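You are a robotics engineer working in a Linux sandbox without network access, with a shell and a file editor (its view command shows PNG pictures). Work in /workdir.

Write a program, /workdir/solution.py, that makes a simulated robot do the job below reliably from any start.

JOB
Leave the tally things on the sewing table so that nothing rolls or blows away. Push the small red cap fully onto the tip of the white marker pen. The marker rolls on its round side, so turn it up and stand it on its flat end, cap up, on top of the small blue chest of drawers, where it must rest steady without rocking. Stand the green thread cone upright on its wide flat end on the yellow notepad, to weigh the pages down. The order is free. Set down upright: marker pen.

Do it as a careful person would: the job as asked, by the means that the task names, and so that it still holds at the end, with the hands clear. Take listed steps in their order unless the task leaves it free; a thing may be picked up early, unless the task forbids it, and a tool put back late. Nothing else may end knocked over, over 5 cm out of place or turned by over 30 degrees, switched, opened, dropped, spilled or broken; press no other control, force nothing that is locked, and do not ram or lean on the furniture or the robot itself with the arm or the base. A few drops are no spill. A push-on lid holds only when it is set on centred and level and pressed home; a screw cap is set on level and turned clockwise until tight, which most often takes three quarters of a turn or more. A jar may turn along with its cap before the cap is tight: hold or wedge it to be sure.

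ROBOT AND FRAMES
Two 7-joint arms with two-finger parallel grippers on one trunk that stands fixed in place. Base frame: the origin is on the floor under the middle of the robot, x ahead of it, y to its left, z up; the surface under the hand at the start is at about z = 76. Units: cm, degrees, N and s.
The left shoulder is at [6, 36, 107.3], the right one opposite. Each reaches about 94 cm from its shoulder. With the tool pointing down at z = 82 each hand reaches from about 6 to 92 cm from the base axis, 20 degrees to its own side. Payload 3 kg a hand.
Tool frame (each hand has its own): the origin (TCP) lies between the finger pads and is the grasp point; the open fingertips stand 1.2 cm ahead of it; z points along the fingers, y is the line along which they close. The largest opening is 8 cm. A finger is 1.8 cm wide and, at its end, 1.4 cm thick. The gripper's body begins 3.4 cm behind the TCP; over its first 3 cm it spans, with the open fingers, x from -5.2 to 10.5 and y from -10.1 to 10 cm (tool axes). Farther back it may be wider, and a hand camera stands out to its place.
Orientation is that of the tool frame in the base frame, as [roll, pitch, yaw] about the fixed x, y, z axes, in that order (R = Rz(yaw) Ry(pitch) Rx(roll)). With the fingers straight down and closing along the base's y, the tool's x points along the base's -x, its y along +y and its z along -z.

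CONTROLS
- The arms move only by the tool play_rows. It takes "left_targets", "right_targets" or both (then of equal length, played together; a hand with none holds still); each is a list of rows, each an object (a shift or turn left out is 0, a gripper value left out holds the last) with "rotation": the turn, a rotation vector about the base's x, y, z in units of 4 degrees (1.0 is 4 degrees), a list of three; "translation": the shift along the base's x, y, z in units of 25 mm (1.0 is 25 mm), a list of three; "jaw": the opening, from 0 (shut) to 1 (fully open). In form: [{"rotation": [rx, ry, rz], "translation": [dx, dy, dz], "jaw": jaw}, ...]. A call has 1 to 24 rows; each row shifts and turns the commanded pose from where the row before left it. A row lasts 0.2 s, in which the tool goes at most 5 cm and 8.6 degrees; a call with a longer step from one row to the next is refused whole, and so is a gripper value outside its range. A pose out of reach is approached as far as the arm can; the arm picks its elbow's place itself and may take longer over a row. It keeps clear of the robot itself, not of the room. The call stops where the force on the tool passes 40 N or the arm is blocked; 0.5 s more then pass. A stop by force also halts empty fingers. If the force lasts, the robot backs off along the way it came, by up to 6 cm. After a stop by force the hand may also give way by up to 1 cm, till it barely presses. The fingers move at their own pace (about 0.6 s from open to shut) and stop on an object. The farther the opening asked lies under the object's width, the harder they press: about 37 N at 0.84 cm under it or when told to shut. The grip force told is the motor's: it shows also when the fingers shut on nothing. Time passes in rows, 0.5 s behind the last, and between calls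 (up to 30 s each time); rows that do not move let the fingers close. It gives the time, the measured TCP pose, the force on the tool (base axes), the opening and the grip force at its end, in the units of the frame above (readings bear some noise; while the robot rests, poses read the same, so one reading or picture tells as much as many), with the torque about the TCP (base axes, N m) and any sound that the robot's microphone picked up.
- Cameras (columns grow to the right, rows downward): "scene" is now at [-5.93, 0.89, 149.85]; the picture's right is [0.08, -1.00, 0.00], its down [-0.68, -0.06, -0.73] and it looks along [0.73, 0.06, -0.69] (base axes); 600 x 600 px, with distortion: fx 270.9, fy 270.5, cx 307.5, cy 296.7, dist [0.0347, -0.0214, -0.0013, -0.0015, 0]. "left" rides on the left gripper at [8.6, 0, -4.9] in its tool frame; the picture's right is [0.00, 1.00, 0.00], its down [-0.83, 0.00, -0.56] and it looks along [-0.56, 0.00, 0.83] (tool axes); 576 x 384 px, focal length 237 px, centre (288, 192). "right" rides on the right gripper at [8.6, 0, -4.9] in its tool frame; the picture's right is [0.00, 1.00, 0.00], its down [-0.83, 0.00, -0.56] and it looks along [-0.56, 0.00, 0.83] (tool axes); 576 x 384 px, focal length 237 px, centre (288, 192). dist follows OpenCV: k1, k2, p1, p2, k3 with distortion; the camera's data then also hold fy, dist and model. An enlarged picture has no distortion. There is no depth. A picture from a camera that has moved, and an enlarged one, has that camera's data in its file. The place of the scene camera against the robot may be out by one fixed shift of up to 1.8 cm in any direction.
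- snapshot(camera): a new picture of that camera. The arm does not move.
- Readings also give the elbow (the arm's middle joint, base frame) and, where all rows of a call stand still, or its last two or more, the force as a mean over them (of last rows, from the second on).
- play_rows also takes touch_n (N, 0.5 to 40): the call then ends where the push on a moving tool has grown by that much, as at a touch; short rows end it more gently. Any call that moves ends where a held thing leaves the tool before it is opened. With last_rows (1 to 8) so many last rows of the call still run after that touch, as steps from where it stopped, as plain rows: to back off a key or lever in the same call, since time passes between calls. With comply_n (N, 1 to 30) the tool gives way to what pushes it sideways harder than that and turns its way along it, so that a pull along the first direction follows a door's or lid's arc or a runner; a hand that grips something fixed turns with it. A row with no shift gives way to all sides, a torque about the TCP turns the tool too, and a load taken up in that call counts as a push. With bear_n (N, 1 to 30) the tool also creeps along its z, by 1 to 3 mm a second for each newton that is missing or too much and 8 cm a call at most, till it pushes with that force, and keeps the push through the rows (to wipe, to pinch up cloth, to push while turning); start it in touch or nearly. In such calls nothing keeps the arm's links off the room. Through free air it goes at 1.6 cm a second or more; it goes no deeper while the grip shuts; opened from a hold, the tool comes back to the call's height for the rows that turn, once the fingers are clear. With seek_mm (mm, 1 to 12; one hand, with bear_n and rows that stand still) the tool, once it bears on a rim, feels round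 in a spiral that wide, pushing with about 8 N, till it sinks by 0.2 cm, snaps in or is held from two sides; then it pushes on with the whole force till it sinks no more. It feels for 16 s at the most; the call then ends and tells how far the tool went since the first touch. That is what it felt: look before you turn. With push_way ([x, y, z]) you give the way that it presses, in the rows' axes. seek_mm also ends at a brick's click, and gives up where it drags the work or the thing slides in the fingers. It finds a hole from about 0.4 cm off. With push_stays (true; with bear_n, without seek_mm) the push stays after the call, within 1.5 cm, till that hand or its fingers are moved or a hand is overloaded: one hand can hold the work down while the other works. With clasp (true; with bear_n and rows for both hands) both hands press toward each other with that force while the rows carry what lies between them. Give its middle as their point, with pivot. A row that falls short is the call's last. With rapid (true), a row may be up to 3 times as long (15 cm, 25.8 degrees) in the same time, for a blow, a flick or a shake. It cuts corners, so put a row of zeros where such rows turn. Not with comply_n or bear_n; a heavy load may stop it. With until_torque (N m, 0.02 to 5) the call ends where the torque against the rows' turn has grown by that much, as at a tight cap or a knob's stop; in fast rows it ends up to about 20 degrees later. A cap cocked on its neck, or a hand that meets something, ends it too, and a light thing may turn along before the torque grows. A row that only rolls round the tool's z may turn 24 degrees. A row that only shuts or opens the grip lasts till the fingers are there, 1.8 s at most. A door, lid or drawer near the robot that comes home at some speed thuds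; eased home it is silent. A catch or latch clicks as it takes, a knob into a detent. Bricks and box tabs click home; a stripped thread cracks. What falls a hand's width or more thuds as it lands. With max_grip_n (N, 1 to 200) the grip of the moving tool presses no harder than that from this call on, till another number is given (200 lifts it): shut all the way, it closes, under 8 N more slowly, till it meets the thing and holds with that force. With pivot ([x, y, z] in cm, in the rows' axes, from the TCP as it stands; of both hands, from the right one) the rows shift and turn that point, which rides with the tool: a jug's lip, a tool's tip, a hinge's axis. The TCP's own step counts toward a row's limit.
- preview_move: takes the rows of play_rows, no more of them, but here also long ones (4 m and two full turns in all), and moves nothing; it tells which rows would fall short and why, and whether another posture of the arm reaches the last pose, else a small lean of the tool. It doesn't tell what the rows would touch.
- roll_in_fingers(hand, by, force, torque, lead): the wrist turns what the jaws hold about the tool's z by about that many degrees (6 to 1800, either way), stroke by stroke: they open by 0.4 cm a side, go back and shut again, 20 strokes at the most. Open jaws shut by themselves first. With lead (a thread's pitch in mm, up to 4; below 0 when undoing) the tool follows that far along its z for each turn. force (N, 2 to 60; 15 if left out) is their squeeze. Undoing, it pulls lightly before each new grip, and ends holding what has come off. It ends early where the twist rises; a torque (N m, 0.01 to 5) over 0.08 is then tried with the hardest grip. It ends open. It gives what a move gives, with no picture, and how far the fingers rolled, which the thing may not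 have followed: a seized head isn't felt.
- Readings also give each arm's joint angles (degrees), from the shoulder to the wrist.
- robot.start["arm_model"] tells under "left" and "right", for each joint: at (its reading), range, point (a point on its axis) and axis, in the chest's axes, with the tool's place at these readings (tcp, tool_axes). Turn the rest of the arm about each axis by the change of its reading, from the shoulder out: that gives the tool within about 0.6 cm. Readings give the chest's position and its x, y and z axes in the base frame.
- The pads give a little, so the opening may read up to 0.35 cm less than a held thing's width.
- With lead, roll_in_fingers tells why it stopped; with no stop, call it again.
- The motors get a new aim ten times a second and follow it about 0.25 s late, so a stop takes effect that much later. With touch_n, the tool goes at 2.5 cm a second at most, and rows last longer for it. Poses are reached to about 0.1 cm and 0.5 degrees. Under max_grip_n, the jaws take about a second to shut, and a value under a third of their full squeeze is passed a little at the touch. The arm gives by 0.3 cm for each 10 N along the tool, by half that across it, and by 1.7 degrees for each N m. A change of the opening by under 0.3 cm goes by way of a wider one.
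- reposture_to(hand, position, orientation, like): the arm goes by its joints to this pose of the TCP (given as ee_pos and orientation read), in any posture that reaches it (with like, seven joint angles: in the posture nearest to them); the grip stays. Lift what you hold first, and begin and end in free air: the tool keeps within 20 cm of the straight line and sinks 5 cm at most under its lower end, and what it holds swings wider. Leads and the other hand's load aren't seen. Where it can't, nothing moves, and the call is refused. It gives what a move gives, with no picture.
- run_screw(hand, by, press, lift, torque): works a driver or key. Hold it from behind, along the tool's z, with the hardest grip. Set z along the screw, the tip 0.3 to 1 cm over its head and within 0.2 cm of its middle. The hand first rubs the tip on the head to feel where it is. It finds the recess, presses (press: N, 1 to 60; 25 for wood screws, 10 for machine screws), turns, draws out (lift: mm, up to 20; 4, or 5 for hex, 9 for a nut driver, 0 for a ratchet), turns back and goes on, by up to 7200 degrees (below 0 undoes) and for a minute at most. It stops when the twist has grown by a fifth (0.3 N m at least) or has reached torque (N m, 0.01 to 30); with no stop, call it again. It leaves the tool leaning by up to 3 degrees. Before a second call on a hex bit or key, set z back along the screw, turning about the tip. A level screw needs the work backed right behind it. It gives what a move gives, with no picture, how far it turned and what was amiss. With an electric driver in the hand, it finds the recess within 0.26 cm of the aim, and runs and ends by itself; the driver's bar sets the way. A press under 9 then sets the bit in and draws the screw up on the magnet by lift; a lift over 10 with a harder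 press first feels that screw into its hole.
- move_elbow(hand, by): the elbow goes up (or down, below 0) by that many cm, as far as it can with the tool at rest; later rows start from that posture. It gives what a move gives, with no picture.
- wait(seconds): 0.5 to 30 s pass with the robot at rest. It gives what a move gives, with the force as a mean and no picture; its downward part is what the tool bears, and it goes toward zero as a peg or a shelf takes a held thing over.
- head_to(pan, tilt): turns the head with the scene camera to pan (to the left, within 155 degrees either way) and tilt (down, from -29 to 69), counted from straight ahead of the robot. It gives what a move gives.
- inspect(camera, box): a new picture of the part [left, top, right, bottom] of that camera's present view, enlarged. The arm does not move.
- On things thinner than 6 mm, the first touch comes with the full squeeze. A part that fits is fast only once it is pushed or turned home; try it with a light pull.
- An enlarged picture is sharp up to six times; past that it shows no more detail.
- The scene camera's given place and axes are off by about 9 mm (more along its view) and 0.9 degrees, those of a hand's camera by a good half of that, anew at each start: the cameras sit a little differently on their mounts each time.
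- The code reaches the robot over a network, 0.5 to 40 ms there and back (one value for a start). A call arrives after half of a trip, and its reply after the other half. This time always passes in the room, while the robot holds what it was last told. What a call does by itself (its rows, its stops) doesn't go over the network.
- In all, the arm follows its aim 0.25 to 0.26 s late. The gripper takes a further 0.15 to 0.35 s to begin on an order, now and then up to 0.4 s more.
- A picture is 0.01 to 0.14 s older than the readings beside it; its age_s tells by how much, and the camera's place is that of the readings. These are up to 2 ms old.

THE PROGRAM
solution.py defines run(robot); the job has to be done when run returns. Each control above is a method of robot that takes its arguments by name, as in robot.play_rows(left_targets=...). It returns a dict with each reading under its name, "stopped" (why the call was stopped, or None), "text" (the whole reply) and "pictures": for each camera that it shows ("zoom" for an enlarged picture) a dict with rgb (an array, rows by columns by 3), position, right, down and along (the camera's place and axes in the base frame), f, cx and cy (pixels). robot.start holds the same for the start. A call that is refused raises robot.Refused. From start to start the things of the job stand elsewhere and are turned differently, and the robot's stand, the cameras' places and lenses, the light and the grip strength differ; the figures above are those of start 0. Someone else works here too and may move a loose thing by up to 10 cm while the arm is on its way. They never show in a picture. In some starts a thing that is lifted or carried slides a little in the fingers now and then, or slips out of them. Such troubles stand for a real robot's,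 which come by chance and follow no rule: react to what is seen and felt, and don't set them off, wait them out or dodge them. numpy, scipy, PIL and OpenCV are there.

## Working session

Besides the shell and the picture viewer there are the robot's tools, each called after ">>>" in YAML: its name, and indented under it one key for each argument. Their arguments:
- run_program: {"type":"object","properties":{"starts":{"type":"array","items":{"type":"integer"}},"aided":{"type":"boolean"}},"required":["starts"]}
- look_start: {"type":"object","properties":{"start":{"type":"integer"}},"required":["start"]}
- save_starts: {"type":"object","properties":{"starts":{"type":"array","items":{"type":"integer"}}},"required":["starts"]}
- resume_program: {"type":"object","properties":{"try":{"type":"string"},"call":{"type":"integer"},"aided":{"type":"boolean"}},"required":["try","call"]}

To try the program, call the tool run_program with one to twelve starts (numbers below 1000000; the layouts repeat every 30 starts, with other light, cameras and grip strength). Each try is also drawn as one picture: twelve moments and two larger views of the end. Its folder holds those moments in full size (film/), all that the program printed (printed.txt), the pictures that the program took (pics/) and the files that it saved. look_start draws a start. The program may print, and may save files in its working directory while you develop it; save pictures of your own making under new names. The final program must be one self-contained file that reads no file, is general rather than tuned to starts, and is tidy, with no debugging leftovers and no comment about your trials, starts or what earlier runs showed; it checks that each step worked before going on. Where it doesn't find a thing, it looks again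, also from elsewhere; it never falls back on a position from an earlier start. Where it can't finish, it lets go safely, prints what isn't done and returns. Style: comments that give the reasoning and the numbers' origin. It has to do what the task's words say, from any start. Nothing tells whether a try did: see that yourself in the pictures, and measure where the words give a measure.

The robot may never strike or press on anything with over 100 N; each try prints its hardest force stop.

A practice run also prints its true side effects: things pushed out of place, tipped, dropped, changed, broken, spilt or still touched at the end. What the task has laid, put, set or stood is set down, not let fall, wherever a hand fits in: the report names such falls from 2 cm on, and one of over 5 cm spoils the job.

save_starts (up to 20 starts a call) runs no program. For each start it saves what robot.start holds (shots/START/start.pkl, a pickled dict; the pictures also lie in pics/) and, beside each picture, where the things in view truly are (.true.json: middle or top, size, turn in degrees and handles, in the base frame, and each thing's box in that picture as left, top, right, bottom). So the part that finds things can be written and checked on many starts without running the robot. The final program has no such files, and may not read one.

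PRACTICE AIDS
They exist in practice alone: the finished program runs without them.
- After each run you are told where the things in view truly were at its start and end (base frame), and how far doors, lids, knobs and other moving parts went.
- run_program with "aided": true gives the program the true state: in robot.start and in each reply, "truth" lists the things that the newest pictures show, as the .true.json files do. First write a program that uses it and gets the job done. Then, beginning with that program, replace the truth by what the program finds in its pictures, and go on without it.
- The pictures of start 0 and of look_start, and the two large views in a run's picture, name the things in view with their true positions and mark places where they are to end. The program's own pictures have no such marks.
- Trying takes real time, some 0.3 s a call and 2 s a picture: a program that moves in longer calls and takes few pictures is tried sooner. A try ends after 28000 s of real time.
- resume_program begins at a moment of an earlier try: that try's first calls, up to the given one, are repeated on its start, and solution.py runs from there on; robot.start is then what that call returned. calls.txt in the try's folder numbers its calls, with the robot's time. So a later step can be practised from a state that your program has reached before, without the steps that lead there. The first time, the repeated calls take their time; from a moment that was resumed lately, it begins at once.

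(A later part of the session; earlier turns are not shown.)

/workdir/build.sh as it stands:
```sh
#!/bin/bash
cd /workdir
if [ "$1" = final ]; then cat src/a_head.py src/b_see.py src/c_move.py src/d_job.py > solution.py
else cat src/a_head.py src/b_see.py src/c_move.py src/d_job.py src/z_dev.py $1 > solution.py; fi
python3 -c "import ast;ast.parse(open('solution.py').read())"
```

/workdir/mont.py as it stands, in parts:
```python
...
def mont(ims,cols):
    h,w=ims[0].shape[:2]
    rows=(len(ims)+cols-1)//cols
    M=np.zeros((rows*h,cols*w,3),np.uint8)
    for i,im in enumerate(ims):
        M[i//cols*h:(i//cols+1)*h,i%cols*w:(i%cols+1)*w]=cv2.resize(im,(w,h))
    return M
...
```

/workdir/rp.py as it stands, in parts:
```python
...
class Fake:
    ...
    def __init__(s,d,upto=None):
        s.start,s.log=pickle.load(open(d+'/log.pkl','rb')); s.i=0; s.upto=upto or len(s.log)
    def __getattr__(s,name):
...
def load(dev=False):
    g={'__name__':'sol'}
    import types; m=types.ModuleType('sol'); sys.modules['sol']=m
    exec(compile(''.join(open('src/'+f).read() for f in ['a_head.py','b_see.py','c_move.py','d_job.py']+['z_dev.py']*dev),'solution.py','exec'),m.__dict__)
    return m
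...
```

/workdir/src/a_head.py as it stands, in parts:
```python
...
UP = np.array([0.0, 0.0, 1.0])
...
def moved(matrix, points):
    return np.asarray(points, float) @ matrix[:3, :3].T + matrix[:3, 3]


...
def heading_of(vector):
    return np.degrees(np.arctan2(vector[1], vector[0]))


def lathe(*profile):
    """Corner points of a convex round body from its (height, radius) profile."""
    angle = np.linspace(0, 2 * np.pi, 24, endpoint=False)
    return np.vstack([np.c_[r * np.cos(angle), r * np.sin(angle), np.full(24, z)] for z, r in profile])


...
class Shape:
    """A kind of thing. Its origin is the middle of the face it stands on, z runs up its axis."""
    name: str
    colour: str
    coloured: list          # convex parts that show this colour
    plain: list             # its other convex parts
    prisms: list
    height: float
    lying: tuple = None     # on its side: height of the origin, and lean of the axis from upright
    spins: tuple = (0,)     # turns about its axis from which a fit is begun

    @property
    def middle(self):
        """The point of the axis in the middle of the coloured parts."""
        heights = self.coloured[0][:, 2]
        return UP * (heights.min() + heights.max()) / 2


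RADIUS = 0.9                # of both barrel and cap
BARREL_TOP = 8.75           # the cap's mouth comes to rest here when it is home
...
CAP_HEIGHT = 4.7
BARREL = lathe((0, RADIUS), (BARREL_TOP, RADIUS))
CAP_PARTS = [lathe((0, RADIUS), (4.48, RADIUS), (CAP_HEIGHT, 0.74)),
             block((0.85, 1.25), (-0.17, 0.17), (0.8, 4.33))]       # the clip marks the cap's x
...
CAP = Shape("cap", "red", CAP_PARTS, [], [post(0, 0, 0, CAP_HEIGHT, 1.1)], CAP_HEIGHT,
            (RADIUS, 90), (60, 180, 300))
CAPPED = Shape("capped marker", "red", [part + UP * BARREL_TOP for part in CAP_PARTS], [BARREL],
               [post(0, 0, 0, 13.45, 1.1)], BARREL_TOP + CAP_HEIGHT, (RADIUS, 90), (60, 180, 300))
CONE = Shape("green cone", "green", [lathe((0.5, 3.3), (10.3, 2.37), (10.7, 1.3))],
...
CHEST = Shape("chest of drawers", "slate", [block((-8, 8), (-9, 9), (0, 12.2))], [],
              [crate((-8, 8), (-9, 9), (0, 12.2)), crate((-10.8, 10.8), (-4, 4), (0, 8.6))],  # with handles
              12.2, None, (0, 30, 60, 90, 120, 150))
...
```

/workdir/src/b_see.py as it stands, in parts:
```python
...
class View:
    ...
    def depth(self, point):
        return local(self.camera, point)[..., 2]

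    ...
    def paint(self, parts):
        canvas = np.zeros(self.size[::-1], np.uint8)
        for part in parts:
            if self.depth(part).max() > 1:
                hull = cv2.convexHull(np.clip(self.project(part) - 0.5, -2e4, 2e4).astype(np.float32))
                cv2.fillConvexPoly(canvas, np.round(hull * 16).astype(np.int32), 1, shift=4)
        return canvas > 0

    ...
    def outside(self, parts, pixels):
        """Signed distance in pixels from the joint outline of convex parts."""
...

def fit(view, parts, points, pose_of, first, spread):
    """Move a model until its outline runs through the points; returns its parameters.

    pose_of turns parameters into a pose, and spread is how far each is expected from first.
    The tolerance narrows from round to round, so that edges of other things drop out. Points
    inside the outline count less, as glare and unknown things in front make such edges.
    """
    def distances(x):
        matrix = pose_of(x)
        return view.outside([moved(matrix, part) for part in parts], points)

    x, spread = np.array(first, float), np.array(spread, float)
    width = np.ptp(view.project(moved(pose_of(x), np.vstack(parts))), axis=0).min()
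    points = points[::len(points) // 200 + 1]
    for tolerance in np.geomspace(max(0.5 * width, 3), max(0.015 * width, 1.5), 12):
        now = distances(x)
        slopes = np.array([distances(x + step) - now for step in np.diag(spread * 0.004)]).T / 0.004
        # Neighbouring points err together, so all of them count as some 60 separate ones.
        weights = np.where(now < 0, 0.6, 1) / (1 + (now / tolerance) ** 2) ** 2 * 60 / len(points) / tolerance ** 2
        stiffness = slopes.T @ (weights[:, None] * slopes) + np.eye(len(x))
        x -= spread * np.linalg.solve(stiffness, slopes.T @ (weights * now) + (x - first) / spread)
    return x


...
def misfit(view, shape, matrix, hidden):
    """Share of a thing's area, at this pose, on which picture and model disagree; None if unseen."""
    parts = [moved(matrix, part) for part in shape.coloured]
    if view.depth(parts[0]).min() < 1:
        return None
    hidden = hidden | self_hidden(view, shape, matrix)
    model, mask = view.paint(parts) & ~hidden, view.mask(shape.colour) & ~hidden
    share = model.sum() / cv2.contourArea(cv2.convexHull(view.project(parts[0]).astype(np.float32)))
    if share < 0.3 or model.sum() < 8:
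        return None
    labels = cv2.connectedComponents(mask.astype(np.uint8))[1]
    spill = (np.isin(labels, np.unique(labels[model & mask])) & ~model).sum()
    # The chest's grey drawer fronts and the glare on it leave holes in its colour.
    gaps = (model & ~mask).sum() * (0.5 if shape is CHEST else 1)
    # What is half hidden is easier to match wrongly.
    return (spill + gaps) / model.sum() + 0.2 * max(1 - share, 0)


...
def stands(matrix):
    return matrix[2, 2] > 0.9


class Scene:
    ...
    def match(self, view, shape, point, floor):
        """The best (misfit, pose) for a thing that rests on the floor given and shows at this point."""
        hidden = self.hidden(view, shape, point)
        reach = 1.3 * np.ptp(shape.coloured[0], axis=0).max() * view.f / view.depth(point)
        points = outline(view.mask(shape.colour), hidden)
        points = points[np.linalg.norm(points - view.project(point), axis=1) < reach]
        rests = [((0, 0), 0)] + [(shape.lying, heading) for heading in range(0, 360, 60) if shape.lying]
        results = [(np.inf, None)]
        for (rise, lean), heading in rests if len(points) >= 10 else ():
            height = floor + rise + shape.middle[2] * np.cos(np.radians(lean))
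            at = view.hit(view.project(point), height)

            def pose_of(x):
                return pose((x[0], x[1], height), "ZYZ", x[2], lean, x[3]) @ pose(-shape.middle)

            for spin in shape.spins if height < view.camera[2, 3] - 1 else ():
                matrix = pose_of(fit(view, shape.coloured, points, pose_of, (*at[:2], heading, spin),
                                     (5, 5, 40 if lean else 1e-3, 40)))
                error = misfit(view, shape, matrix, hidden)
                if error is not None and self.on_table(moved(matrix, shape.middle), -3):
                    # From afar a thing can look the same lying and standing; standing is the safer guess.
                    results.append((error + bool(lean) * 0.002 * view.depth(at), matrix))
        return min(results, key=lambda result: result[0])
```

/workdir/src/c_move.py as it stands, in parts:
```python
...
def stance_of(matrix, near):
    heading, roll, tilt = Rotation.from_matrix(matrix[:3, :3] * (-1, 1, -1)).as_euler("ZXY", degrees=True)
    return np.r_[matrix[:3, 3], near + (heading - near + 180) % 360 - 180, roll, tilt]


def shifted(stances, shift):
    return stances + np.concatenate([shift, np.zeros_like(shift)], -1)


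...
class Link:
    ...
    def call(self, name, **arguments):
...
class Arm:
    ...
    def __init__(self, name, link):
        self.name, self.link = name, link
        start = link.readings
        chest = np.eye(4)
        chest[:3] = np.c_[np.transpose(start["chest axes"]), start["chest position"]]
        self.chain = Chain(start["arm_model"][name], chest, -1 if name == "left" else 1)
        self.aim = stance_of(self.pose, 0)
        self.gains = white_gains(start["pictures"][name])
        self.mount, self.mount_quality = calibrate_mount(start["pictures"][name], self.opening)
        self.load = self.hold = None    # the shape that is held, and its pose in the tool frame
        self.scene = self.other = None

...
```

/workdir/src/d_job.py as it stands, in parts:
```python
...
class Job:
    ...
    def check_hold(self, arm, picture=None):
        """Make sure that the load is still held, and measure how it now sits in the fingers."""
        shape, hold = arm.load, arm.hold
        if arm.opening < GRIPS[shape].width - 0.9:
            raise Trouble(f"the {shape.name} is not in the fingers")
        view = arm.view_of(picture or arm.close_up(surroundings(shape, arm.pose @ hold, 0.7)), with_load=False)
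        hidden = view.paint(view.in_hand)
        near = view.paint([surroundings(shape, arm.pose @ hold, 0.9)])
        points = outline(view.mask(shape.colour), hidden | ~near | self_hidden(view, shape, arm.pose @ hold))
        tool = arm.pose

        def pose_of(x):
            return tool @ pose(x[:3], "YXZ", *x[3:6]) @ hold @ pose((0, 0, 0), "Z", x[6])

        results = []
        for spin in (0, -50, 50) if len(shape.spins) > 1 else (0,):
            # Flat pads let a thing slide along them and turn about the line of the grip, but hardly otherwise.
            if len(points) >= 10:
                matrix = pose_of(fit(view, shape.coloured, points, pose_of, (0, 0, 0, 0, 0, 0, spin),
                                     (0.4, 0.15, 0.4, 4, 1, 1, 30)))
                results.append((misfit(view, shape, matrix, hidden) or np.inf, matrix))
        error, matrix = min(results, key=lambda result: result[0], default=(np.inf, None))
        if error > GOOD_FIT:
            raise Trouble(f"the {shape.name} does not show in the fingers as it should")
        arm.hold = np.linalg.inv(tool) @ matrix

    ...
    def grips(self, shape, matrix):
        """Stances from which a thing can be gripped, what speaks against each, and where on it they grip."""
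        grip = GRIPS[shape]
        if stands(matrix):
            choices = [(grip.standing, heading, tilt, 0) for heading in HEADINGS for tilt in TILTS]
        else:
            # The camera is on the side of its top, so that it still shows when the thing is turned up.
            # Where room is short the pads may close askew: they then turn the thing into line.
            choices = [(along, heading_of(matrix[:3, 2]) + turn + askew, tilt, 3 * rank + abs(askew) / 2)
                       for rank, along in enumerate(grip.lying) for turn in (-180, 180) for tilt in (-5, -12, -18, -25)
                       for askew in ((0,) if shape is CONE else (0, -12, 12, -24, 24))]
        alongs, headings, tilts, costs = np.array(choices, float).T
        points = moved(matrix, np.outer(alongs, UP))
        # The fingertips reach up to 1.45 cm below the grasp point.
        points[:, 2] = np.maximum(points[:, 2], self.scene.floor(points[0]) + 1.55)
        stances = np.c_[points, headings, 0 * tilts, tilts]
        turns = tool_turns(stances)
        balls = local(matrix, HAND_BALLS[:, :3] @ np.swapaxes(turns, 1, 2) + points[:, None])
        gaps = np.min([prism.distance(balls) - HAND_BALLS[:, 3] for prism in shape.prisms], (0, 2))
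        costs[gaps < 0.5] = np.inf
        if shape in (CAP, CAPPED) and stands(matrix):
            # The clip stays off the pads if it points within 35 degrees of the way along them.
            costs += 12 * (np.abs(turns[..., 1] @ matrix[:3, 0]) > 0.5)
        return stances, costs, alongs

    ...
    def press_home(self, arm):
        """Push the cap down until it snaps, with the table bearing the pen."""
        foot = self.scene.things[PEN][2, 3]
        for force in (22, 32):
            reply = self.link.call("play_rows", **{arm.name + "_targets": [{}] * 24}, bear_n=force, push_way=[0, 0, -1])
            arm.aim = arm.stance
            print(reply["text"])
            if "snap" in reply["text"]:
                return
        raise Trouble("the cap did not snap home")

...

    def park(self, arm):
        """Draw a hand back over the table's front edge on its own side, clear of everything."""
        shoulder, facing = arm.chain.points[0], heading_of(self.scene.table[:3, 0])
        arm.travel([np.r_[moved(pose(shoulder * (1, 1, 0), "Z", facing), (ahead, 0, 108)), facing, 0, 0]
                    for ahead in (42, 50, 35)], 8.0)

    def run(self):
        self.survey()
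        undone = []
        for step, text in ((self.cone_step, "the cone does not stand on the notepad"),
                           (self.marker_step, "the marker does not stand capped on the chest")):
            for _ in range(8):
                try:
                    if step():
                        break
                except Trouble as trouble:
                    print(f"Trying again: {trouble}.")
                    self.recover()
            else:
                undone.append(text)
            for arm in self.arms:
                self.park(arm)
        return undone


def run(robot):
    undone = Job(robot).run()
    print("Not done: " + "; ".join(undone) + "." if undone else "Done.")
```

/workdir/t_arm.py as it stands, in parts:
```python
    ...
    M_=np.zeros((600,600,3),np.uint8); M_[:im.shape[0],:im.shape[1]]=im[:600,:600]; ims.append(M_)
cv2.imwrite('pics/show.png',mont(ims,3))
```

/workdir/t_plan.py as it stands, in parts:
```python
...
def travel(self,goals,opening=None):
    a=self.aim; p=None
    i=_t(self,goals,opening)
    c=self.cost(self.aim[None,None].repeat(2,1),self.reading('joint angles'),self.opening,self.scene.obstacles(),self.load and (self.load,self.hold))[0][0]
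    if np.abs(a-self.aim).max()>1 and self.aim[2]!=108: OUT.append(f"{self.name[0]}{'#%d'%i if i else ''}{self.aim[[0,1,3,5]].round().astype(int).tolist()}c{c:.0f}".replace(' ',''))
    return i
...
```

View /workdir/runs/015_start0/film.png

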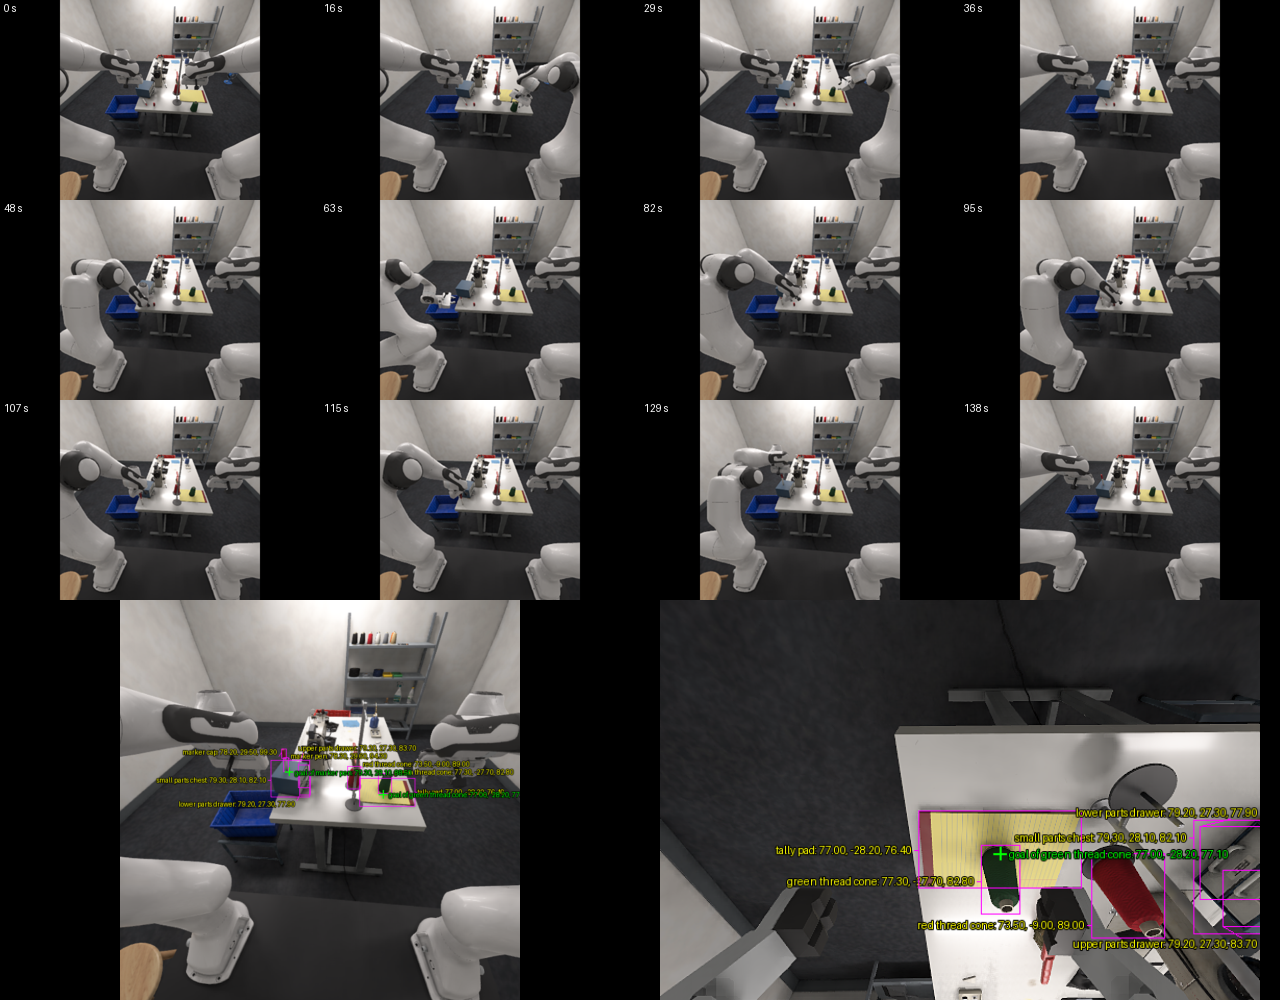

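```bash
cd /workdir && cat runs/015_start0/printed.txt | cut -c1-260; ls runs/015_start0 runs/015_start0/pics | head -120
```

```text
#3 look 2.1s left chest err [0.1  0.03 0.  ] | cap err [-0.2   0.13  0.05] | marke err [-0.12 -0.07  0.  ]L
#3 look 0.4s right chest err [0.1  0.03 0.  ] | cap err [-0.2   0.13  0.05] | marke err [-0.12 -0.07  0.  ]L | green err [ 0.08 -0.1   0.  ] | notep err [0.26 0.69 0.  ]
  #3 plan 1.5s right green cone [(-45, 45), (-60, 45), (-30, 45), (-60, 60), (-45, 60), (-75, 60)]
  #4 travel 0.1s right #0 [ 58.48 -29.8   90.15 -45.     0.    45.  ] q [ -2  29  -2 105  29  84  29] t=10.2
  #5 look 0.2s right chest err [0.1  0.03 0.  ] | cap err [-0.2   0.13  0.05] | marke err [-0.12 -0.07  0.  ]L | green err [-0.04 -0.06  0.  ] | notep err [0.26 0.69 0.  ]
  #6 focus 0.2s green cone True err [-0.08 -0.12  0.  ] tilt 0.0/0 at [54.9, -26.2, 82.0]
  #6 plan 1.8s right green cone [(-45, 45), (-60, 60), (-60, 45), (-30, 45), (-45, 60), (-75, 60)]
  #9 focus 0.1s green cone True err [-0.15  0.09  0.  ] tilt 0.0/0 at [54.9, -26.2, 82.0]
  #12 check_hold 0.0s green cone along 9.05 off [0.13 0.04 0.13] ang 45.2 0.4 clipy 0.74 open 5.28 err [-0.16  0.15  0.14] tilt 0.4/0 at [54.9, -26.4, 84.6]
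#12 take 4.0s 
  #13 travel 0.1s right #0 [  77.18  -27.67   88.35 -105.      0.43   45.23] q [-1 40 -1 92 60 53 63] t=22.6
  #14 check_hold 0.0s green cone along 9.05 off [0.1  0.02 0.1 ] ang 45.3 0.5 clipy 0.74 open 5.28 err [0.03 0.13 0.2 ] tilt 0.3/0 at [77.2, -27.8, 85.2]
  #15 look 0.1s right chest err [0.1  0.03 0.  ] | cap err [-0.2   0.13  0.05] | marke err [-0.12 -0.07  0.  ]L | notep err [0.26 0.69 0.  ]
      #17 STOP stopped in row 7 (right hand): the force on the tool changed by as much as was asked; the commanded pose now lies on the row's line, as far along as the tool got []
  #20 look 0.3s right chest err [0.1  0.03 0.  ] | cap err [-0.2   0.13  0.05] | marke err [-0.12 -0.07  0.  ]L | notep err [-0.16  0.97  0.  ] | green err [-0.06  0.04  0.  ]
  #21 focus 0.2s green cone True err [-0.1   0.03  0.  ] tilt 0.0/0 at [77.3, -27.7, 82.8]
#21 set_down 1.0s 
#22 travel 0.0s left #0 [ 47.98  35.61 108.    -0.5    0.     0.  ] q [  0 -23   0 141   0  62   0] t=31.1
#23 travel 0.1s right #0 [ 47.95 -36.39 108.    -0.5    0.     0.  ] q [  5 -23  -6 141  -2  62   1] t=35.8
  #23 plan 2.2s left marker pen [(35, -12), (35, -18), (35, -18), (23, -12), (23, -18), (35, -12)]
  #24 travel 0.1s left #0 [ 59.85  24.49  84.4   34.65   0.   -12.  ] q [ 10  21   2 132 -26  21  70] t=41.0
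  #25 look 0.2s left chest err [0.1  0.03 0.  ] | cap err [-0.2   0.13  0.05] | marke err [-0.12 -0.07  0.  ]L | notep err [-0.16  0.97  0.  ] | green err [-0.1   0.03  0.  ]
  #26 focus 0.2s marker pen True err [-0.07 -0.08  0.  ] tilt 90.0/90 at [61.9, 25.9, 76.9]
  #26 plan 2.3s left marker pen [(35, -12), (35, -18), (35, -18), (23, -12), (23, -18), (35, -12)]
  #29 focus 0.2s marker pen True err [-0.18 -0.14  0.  ] tilt 90.0/90 at [61.9, 25.9, 76.9]
  #32 check_hold 0.1s marker pen along 6.88 off [ 0.15 -0.02  0.63] ang 76.6 -0.2 clipy -0.08 open 1.63 err [-0.12 -0.17 -0.07] tilt 88.6/90 at [61.9, 25.9, 79.4]
#32 take 5.2s 
  #33 travel 0.2s left #0 [ 58.81  28.36  85.38 105.    -0.23  76.62] q [-30  32  19 127  82  68  23] t=56.5
  #34 check_hold 0.1s marker pen along 6.91 off [ 0.16 -0.02  0.65] ang 76.6 -0.2 clipy -0.12 open 1.63 err [-0.   -0.05  0.07] tilt 0.2/1 at [59.0, 27.8, 84.4]
  #35 look 0.3s left chest err [0.1  0.03 0.  ] | cap err [-0.2   0.13  0.05] | notep err [-0.16  0.97  0.  ] | green err [-0.1   0.03  0.  ]
      #37 STOP stopped in row 8 (left hand): the force on the tool changed by as much as was asked; the commanded pose now lies on the row's line, as far along as the tool got []
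  #40 look 0.3s left chest err [0.1  0.03 0.  ] | cap err [-0.2   0.13  0.05] | notep err [-0.16  0.97  0.  ] | green err [-0.1   0.03  0.  ] | marke err [ 0.03 -0.23  0.14]
  #41 focus 0.2s marker pen True err [-0.06 -0.13  0.  ] tilt 0.0/0 at [59.0, 28.0, 82.1]
#41 set_down 1.3s 
  #41 plan 3.6s left cap [(-30, 0), (-45, 0), (-15, 15), (-180, 45), (-210, 0), (-180, 30)]
  #43 travel 0.2s left #0 [ 57.96  14.88  86.3  -30.     0.     0.  ] q [ -4  23  26 124 -17  36   4] t=74.9
  #44 look 0.1s left chest err [0.1  0.03 0.  ] | cap err [-0.2   0.13  0.05] | notep err [-0.16  0.97  0.  ] | green err [-0.1   0.03  0.  ] | marke err [-0.06 -0.13  0.  ]
  #45 focus 0.5s cap True err [-0.01  0.17  0.05] tilt 0.0/0 at [58.0, 14.8, 78.3]
  #45 plan 3.0s left cap [(45, 0), (-105, 30), (30, -12), (-120, 30), (-135, 30), (30, 0)]
  #46 travel 0.1s left #0 [57.87 14.84 86.3  45.    0.    0.  ] q [ 10  21  12 125  -8  35  72] t=81.6
  #47 look 0.2s left chest err [0.1  0.03 0.  ] | cap err [-0.01  0.17  0.05] | notep err [-0.16  0.97  0.  ] | green err [-0.1   0.03  0.  ] | marke err [-0.06 -0.13  0.  ]
  #48 focus 0.8s cap True err [-0.02 -0.03  0.05] tilt 0.0/0 at [58.0, 14.8, 78.3]
  #48 plan 3.0s left cap [(60, 0), (60, 15), (-105, 30), (-120, 30), (-90, 30), (-120, 15)]
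  #49 travel 0.0s left #0 [57.98 14.94 86.3  60.    0.    0.  ] q [ 12  21  10 125  -6  35  86] t=86.8
  #50 look 0.0s left chest err [0.1  0.03 0.  ] | cap err [-0.02 -0.03  0.05] | notep err [-0.16  0.97  0.  ] | green err [-0.1   0.03  0.  ] | marke err [-0.06 -0.13  0.  ]
  #51 focus 0.5s cap True err [0.06 0.26 0.05] tilt 0.0/0 at [58.0, 14.8, 78.3]
  #51 plan 3.5s left cap [(45, 0), (60, 0), (60, 15), (45, -12), (-105, 30), (-120, 30)]
  #54 focus 0.7s cap True err [0.06 0.22 0.05] tilt 0.0/0 at [58.0, 14.8, 78.3]
  #57 check_hold 0.1s cap along 3.35 off [ 0.02 -0.02  0.  ] ang 0.5 0.5 clipy 0.02 open 1.66 err [ 0.13  0.27 -0.03] tilt 0.4/0 at [58.1, 14.7, 80.8]
#57 take 16.3s 
#58 travel 0.1s left #0 [58.94 27.91 93.6  60.    0.46  0.47] q [  3   9   6 128  -1  43  70] t=101.3
#59 look 0.1s left chest err [-0.02  1.46  0.  ] | notep err [-0.16  0.97  0.  ] | green err [-0.1   0.03  0.  ] | marke err [-0.06 -0.13  0.  ]
#60 check_hold 0.1s cap along 3.37 off [-0.04 -0.03 -0.  ] ang 0.2 0.5 clipy -0.01 open 1.66 err [ 0.14  0.3  -0.02] tilt 0.2/1 at [59.0, 27.8, 92.6]
#60 focus 0.2s marker pen True err [-0.07 -0.14  0.  ] tilt 0.0/0 at [59.0, 28.0, 82.1]
      #62 STOP stopped in row 14 (left hand): the force on the tool changed by as much as was asked; the commanded pose now lies on the row's line, as far along as the tool got []
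#65 slip_on 0.0s True pen [58.8, 27.7, 82.1] 2 cap [58.8, 27.7, 88.6]
      #66 STOP None ['heard: snap']
time: 120.0
left_ee_pos: [59.13, 27.81, 88.05]
left_orientation: [179.8, 0.1, -119.9]
left_force: [0.3, 1.3, 21.7]
left_mean force: [-1.15, 0.11, 18.37]
left_wrist_torque: [0.09, 0.14, 0.01]
left_opening: 1.62
left_grip_force: 37.4
left_joint angles: [4.0, 15.5, 4.7, 129.7, -2.4, 35.0, 70.6]
left_elbow: [22.32, 34.37, 135.77]
right_ee_pos: [47.95, -36.5, 107.99]
right_orientation: [179.6, -0.1, 179.6]
right_force: [-0.4, 0.6, -0.7]
right_mean force: [0.03, -0.04, -0.05]
right_wrist_torque: [-0.01, -0.02, 0.02]
right_opening: 7.99
right_grip_force: 0.0
right_joint angles: [5.1, -22.6, -5.5, 140.8, -1.9, 61.9, 1.4]
right_elbow: [1.36, -37.08, 139.67]
left joints allow a turn about the tool's z of: [320.0, -50.0]
chest position: [-0.08, -0.04, 107.32]
chest axes: [[1.0, 0.0, 0.0005], [0.0, 1.0, 0.0002], [-0.0005, -0.0002, 1.0]]
head pan, tilt: [4.9, 43.3]
heard: snap
#66 press_home 0.0s 
#68 check_hold 0.1s capped marker along 12.09 off [ 0.01 -0.02 -0.  ] ang -0.8 -0.3 clipy 0.72 open 1.62 err [ 0.01 -0.09 -0.06] tilt 1.2/1 at [58.8, 27.9, 83.5]
  #69 travel 0.1s left #0 [ 79.29  29.58 102.79   0.    -0.34  -0.82] q [-1 37  8 72 -5 70  8] t=125.4
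  #70 check_hold 0.1s capped marker along 12.41 off [ 0.01 -0.04  0.  ] ang 4.3 -0.3 clipy 0.81 open 1.62 err [ 0.51 -0.07 -0.29] tilt 5.2/1 at [79.3, 29.6, 96.9]
  #71 look 0.2s left chest err [-0.08  0.02  0.  ] | notep err [-0.16  0.97  0.  ] | green err [-0.1   0.03  0.  ]
      #73 STOP stopped in row 11 (left hand): the force on the tool changed by as much as was asked; the commanded pose now lies on the row's line, as far along as the tool got []
  #76 look 0.2s left chest err [-0.08  0.02  0.  ] | notep err [-0.16  0.97  0.  ] | green err [-0.1   0.03  0.  ] | cappe err [ 0.96 -0.03 -0.31]
  #77 focus 0.7s capped marker True err [ 0.07 -0.06  0.  ] tilt 0.0/0 at [78.3, 29.6, 94.3]
#77 set_down 1.7s 
#78 travel 0.1s left #0 [ 47.98  35.61 108.    -0.5    0.     0.  ] q [ -6 -22   6 141   3  62  -2] t=137.0
#79 travel 0.0s right #0 [ 47.95 -36.39 108.    -0.5    0.     0.  ] q [  5 -23  -6 141  -2  62   1] t=137.7
Done.
runs/015_start0:
calls.txt
film
film.png
log.pkl
pics
printed.txt
solution.py

runs/015_start0/pics:
000_left.json
000_left.png
000_right.json
000_right.png
000_scene.json
000_scene.png
001_zoom.json
001_zoom.png
002_zoom.json
002_zoom.png
003_zoom.json
003_zoom.png
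006_right.json
006_right.png
007_zoom.json
007_zoom.png
011_zoom.json
011_zoom.png
014_zoom.json
014_zoom.png
017_zoom.json
017_zoom.png
018_right.json
018_right.png
024_right.json
024_right.png
025_zoom.json
025_zoom.png
031_left.json
031_left.png
032_zoom.json
032_zoom.png
036_zoom.json
036_zoom.png
039_zoom.json
039_zoom.png
042_zoom.json
042_zoom.png
043_left.json
043_left.png
049_left.json
049_left.png
050_zoom.json
050_zoom.png
054_left.json
054_left.png
055_zoom.json
055_zoom.png
058_left.json
058_left.png
059_zoom.json
059_zoom.png
062_left.json
062_left.png
063_zoom.json
063_zoom.png
067_zoom.json
067_zoom.png
070_zoom.json
070_zoom.png
073_left.json
073_left.png
074_zoom.json
074_zoom.png
085_zoom.json
085_zoom.png
087_zoom.json
087_zoom.png
088_left.json
088_left.png
094_left.json
094_left.png
095_zoom.json
095_zoom.png
```

```bash
cd /workdir && cat mont.py; cat runs/015_start0/calls.txt | head -90 | cut -c1-150
```

```text
import sys,pickle,numpy as np,cv2
def mont(ims,cols):
    h,w=ims[0].shape[:2]
    rows=(len(ims)+cols-1)//cols
    M=np.zeros((rows*h,cols*w,3),np.uint8)
    for i,im in enumerate(ims):
        M[i//cols*h:(i//cols+1)*h,i%cols*w:(i%cols+1)*w]=cv2.resize(im,(w,h))
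    return M
if __name__=='__main__':
  for k in range(2):
    ims=[]
    for s in range(15*k,15*k+15):
        d=pickle.load(open(f'shots/{s}/start.pkl','rb'))
        im=d['pictures']['scene']['rgb'][160:400,130:490,::-1].copy()
        im=cv2.resize(im,None,fx=1.6,fy=1.6,interpolation=cv2.INTER_CUBIC)
        cv2.putText(im,str(s),(5,20),0,0.7,(0,255,255),2)
        ims.append(im)
    cv2.imwrite(f'pics/m{k}.png',mont(ims,3))
1 3.1 s inspect
2 3.6 s inspect
3 4.3 s inspect
4 10.2 s play_rows
5 10.2 s snapshot
6 10.5 s inspect
7 13.1 s play_rows
8 16.4 s play_rows
9 16.5 s inspect
10 18.4 s play_rows
11 19.5 s play_rows
12 19.5 s inspect
13 22.6 s play_rows
14 22.6 s inspect
15 22.7 s snapshot
16 23.8 s play_rows
17 25.8 s play_rows
18 27.3 s play_rows
19 29.2 s play_rows
20 29.3 s snapshot
21 29.6 s inspect
22 31.1 s play_rows
23 35.8 s play_rows
24 41.0 s play_rows
25 41.0 s snapshot
26 41.2 s inspect
27 44.4 s play_rows
28 47.7 s play_rows
29 47.8 s inspect
30 49.5 s play_rows
31 50.6 s play_rows
32 50.6 s inspect
33 56.5 s play_rows
34 56.5 s inspect
35 56.5 s snapshot
36 57.8 s play_rows
37 59.9 s play_rows
38 61.4 s play_rows
39 63.3 s play_rows
40 63.3 s snapshot
41 63.6 s inspect
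42 73.0 s play_rows
43 74.9 s play_rows
44 74.9 s snapshot
45 75.1 s inspect
46 81.6 s play_rows
47 81.6 s snapshot
48 81.8 s inspect
49 86.8 s play_rows
50 86.9 s snapshot
51 86.9 s inspect
52 91.7 s play_rows
53 95.0 s play_rows
54 95.0 s inspect
55 97.4 s play_rows
56 98.5 s play_rows
57 98.6 s inspect
58 101.3 s play_rows
59 101.4 s snapshot
60 101.5 s inspect
61 103.0 s play_rows
62 106.3 s play_rows
63 107.0 s play_rows
64 112.3 s play_rows
65 114.7 s play_rows
66 120.0 s play_rows
67 121.1 s play_rows
68 121.2 s inspect
69 125.4 s play_rows
70 125.4 s inspect
71 125.6 s snapshot
72 126.7 s play_rows
73 129.5 s play_rows
74 131.0 s play_rows
75 132.9 s play_rows
76 132.9 s snapshot
77 133.2 s inspect
78 137.0 s play_rows
79 137.7 s play_rows
```

```bash
cd /workdir && cat > pm.py <<'EOF'
"""pm.py RUN call... : montage of the logged pictures of those calls"""
import sys,pickle,glob,cv2,numpy as np
from mont import mont
d=glob.glob('runs/%03d_*'%int(sys.argv[1]))[0]
st,log=pickle.load(open(d+'/log.pkl','rb'))
ims=[]
for c in map(int,sys.argv[2:]):
    n,k,r=log[c-1]
    P=r['pictures']
    key='zoom' if 'zoom' in P else k.get('camera') or list(P)[0]
    im=cv2.resize(P[key]['rgb'][...,::-1].copy(),(648,432),interpolation=cv2.INTER_AREA)
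    cv2.putText(im,f'{c} {n}',(5,20),0,.7,(0,255,255),2); ims.append(im)
cv2.imwrite('pics/show.png',mont(ims,min(len(ims),3 if len(ims)>4 else 2)))
EOF
python3 pm.py 15 45 48 51 54 57 60 68 70 77
```

```text
(no output)
```

View /workdir/pics/show.png

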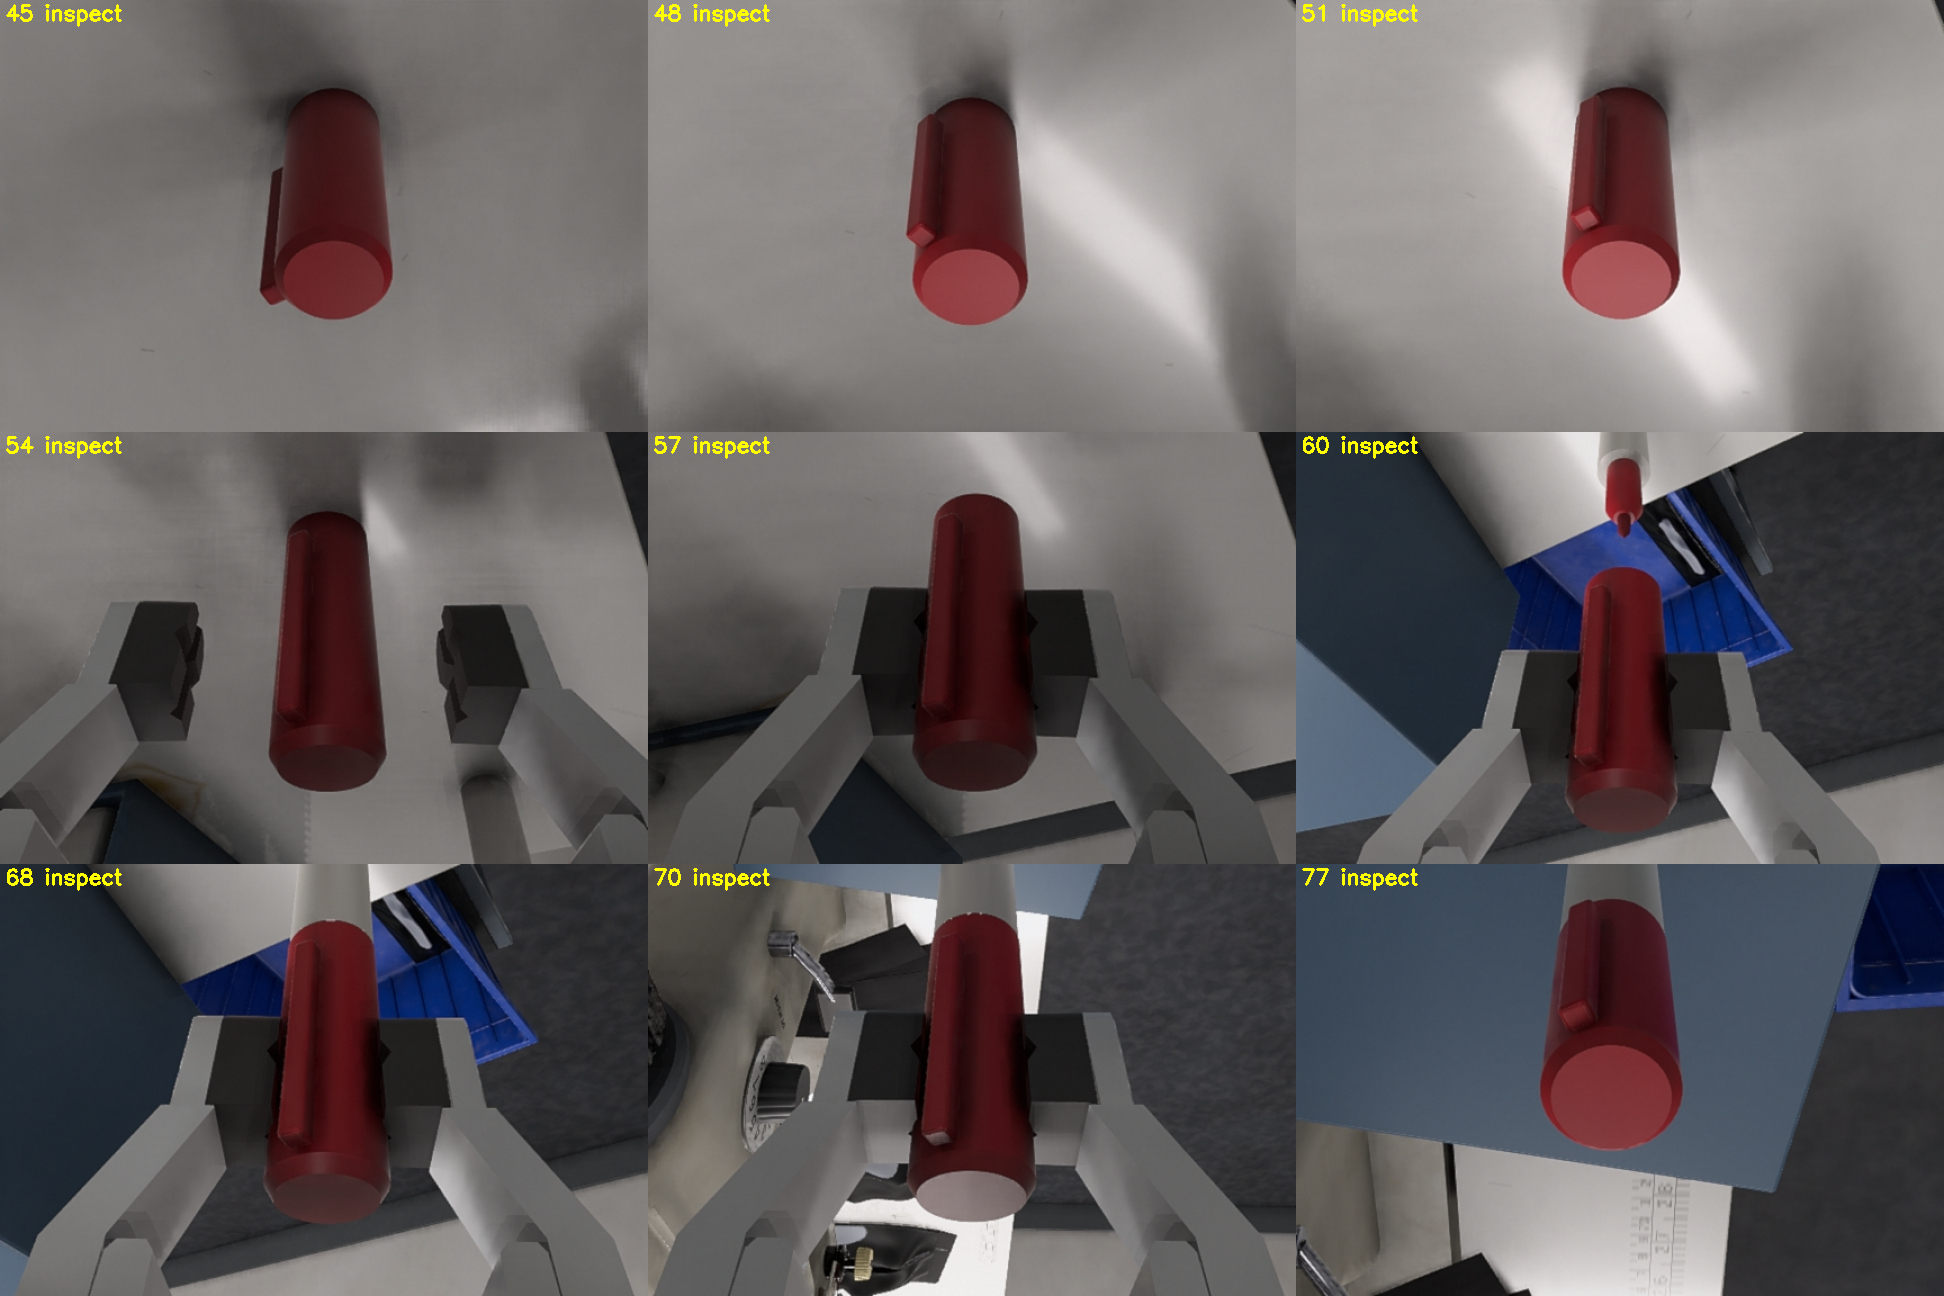

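```bash
cd /workdir && python3 - <<'EOF'
import re
def sub(f,a,b,n=1):
    s=open(f).read(); assert s.count(a)>=1,(f,a); open(f,'w').write(s.replace(a,b))
A,B,C,D='src/a_head.py','src/b_see.py','src/c_move.py','src/d_job.py'
sub(A,"""    spins: tuple = (0,)     # turns about its axis from which a fit is begun
""","""    spins: tuple = (0,)     # turns about its axis from which a fit is begun
    glossy: tuple = ()      # flat faces that glare may turn white
""")
sub(A,"""            (RADIUS, 90), (60, 180, 300))
CAPPED""","""            (RADIUS, 90), (60, 180, 300), (CAP_TOP,))
CAPPED""")
sub(A,"""BARREL_TOP + CAP_HEIGHT, (RADIUS, 90), (60, 180, 300))""","""BARREL_TOP + CAP_HEIGHT, (RADIUS, 90), (60, 180, 300),
               (CAP_TOP + UP * BARREL_TOP,))""")
sub(A,"""CAP_PARTS = [""","""CAP_TOP = lathe((CAP_HEIGHT, 0.74))
CAP_PARTS = [""")
sub(B,"def fit(view, parts, points,","def fit(view, shape, points,")
sub(B,"""        return view.outside([moved(matrix, part) for part in parts], points)
""","""        beyond = view.outside([moved(matrix, part) for part in shape.coloured], points)
        for face in shape.glossy:
            rim = -view.outside([moved(matrix, face)], points)
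            beyond = np.where(np.abs(rim) < np.abs(beyond), rim, beyond)
        return beyond
""")
sub(B,"np.vstack(parts))), axis=0).min()","np.vstack(shape.coloured))), axis=0).min()")
sub(B,"""    gaps = (model & ~mask).sum() * (0.5 if shape is CHEST else 1)
""","""    gaps = model & ~mask
    glare = gaps if shape is CHEST else gaps & view.paint([moved(matrix, face) for face in shape.glossy])
""")
sub(B,"return (spill + gaps) / model.sum()","return (spill + gaps.sum() - glare.sum() * (0.5 if shape is CHEST else 0.9)) / model.sum()")
sub(B,"fit(view, shape.coloured, points","fit(view, shape, points")
sub(D,"fit(view, shape.coloured, points","fit(view, shape, points")
# keep the known spin
sub(B,"""        results = [(np.inf, None)]
        for (rise""","""        results, spins = [(np.inf, None)], shape.spins
        if shape in self.things and stands(self.things[shape]):
            spins = (heading_of(self.things[shape][:3, 0]), *spins)
        for (rise""")
sub(B,"for spin in shape.spins if height < view.camera[2, 3] - 1 else ():","for spin in (shape.spins if lean else spins) if height < view.camera[2, 3] - 1 else ():")
sub(B,"""                    results.append((error + bool(lean) * 0.002 * view.depth(at), matrix))""",
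"""                    # A clip before or behind the cap does not show in its outline; its known turn then holds.
                    results.append((error + bool(lean) * 0.002 * view.depth(at) + 0.01 * (spin != spins[0]), matrix))""")
sub(D,"""            costs += 12 * (np.abs(turns[..., 1] @ matrix[:3, 0]) > 0.5)""","""            across = np.abs(turns[..., 1] @ matrix[:3, 0])
            costs += 3 * across + 12 * (across > 0.62)""")
sub(D,"            print(reply[\"text\"])\n","")
sub(C,"self.aim = stance_of(self.pose, 0)","self.home = self.aim = stance_of(self.pose, 0)")
s=open(D).read()
i=s.index("    def park(self, arm):"); j=s.index("    def run(self):")
s=s[:i]+'''    def park(self, arm):
        """Take a hand back to where it began, or a little above: the arm's posture is good there."""
        if np.linalg.norm((arm.aim - arm.home)[:2]) > 1:
            arm.travel([shifted(arm.home, UP * rise) for rise in (3, 8, 14)], 8.0)

'''+s[j:]
open(D,'w').write(s)
EOF
export OMP_NUM_THREADS=1; sed -i 's/ and self.aim\[2\]!=108//' t_plan.py; (python3 t_plan.py 14 5 & python3 t_plan.py 19 22; wait)
```

```text
14 l[57,17,-105,60]c3 l[57,19,-105,45]c2 l[76,43,-120,45]c5 | l[7,78,0,0]c1 l[18,68,55,-12]c57 l[23,75,150,78]c8 | l[18,62,150,60]c11 l[23,74,135,60]c11 l[39,62,120,60]c8 l[7,78,0,0]c1 True 11s
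19 r[58,-26,-75,45]c2 r[78,-32,-120,45]c4 | r[45,-24,0,0]c1 l[60,25,10,-12]c9 l[59,29,90,78]c8 | l[53,14,-165,45]c2 l[59,28,-90,45]c11 l[72,8,-180,45]c7 l[47,24,0,0]c1 True 12s
5 r[62,-28,-75,60]c2 r[86,-33,-120,60]c4 | r[53,-26,0,0]c0 l[61,25,58,-5]c31 l[59,29,90,85]c8 | l[53,15,-180,45]c2 l[59,28,-165,45]c12 l[70,8,-180,45]c7 l[56,19,0,0]c0 True 8s
22 r[60,-32,-60,60]c2 r[96,-30,-150,60]c10 | r[57,-20,0,0]c1 l[59,31,10,-25]c16 l[59,34,75,65]c8 | l[53,20,-180,45]c3 l[59,33,-165,45]c12 l[71,13,-180,45]c7 l[60,31,0,0]c0 True 10s
```

```bash
cd /workdir && ./build.sh
```

```text
(no output)
```

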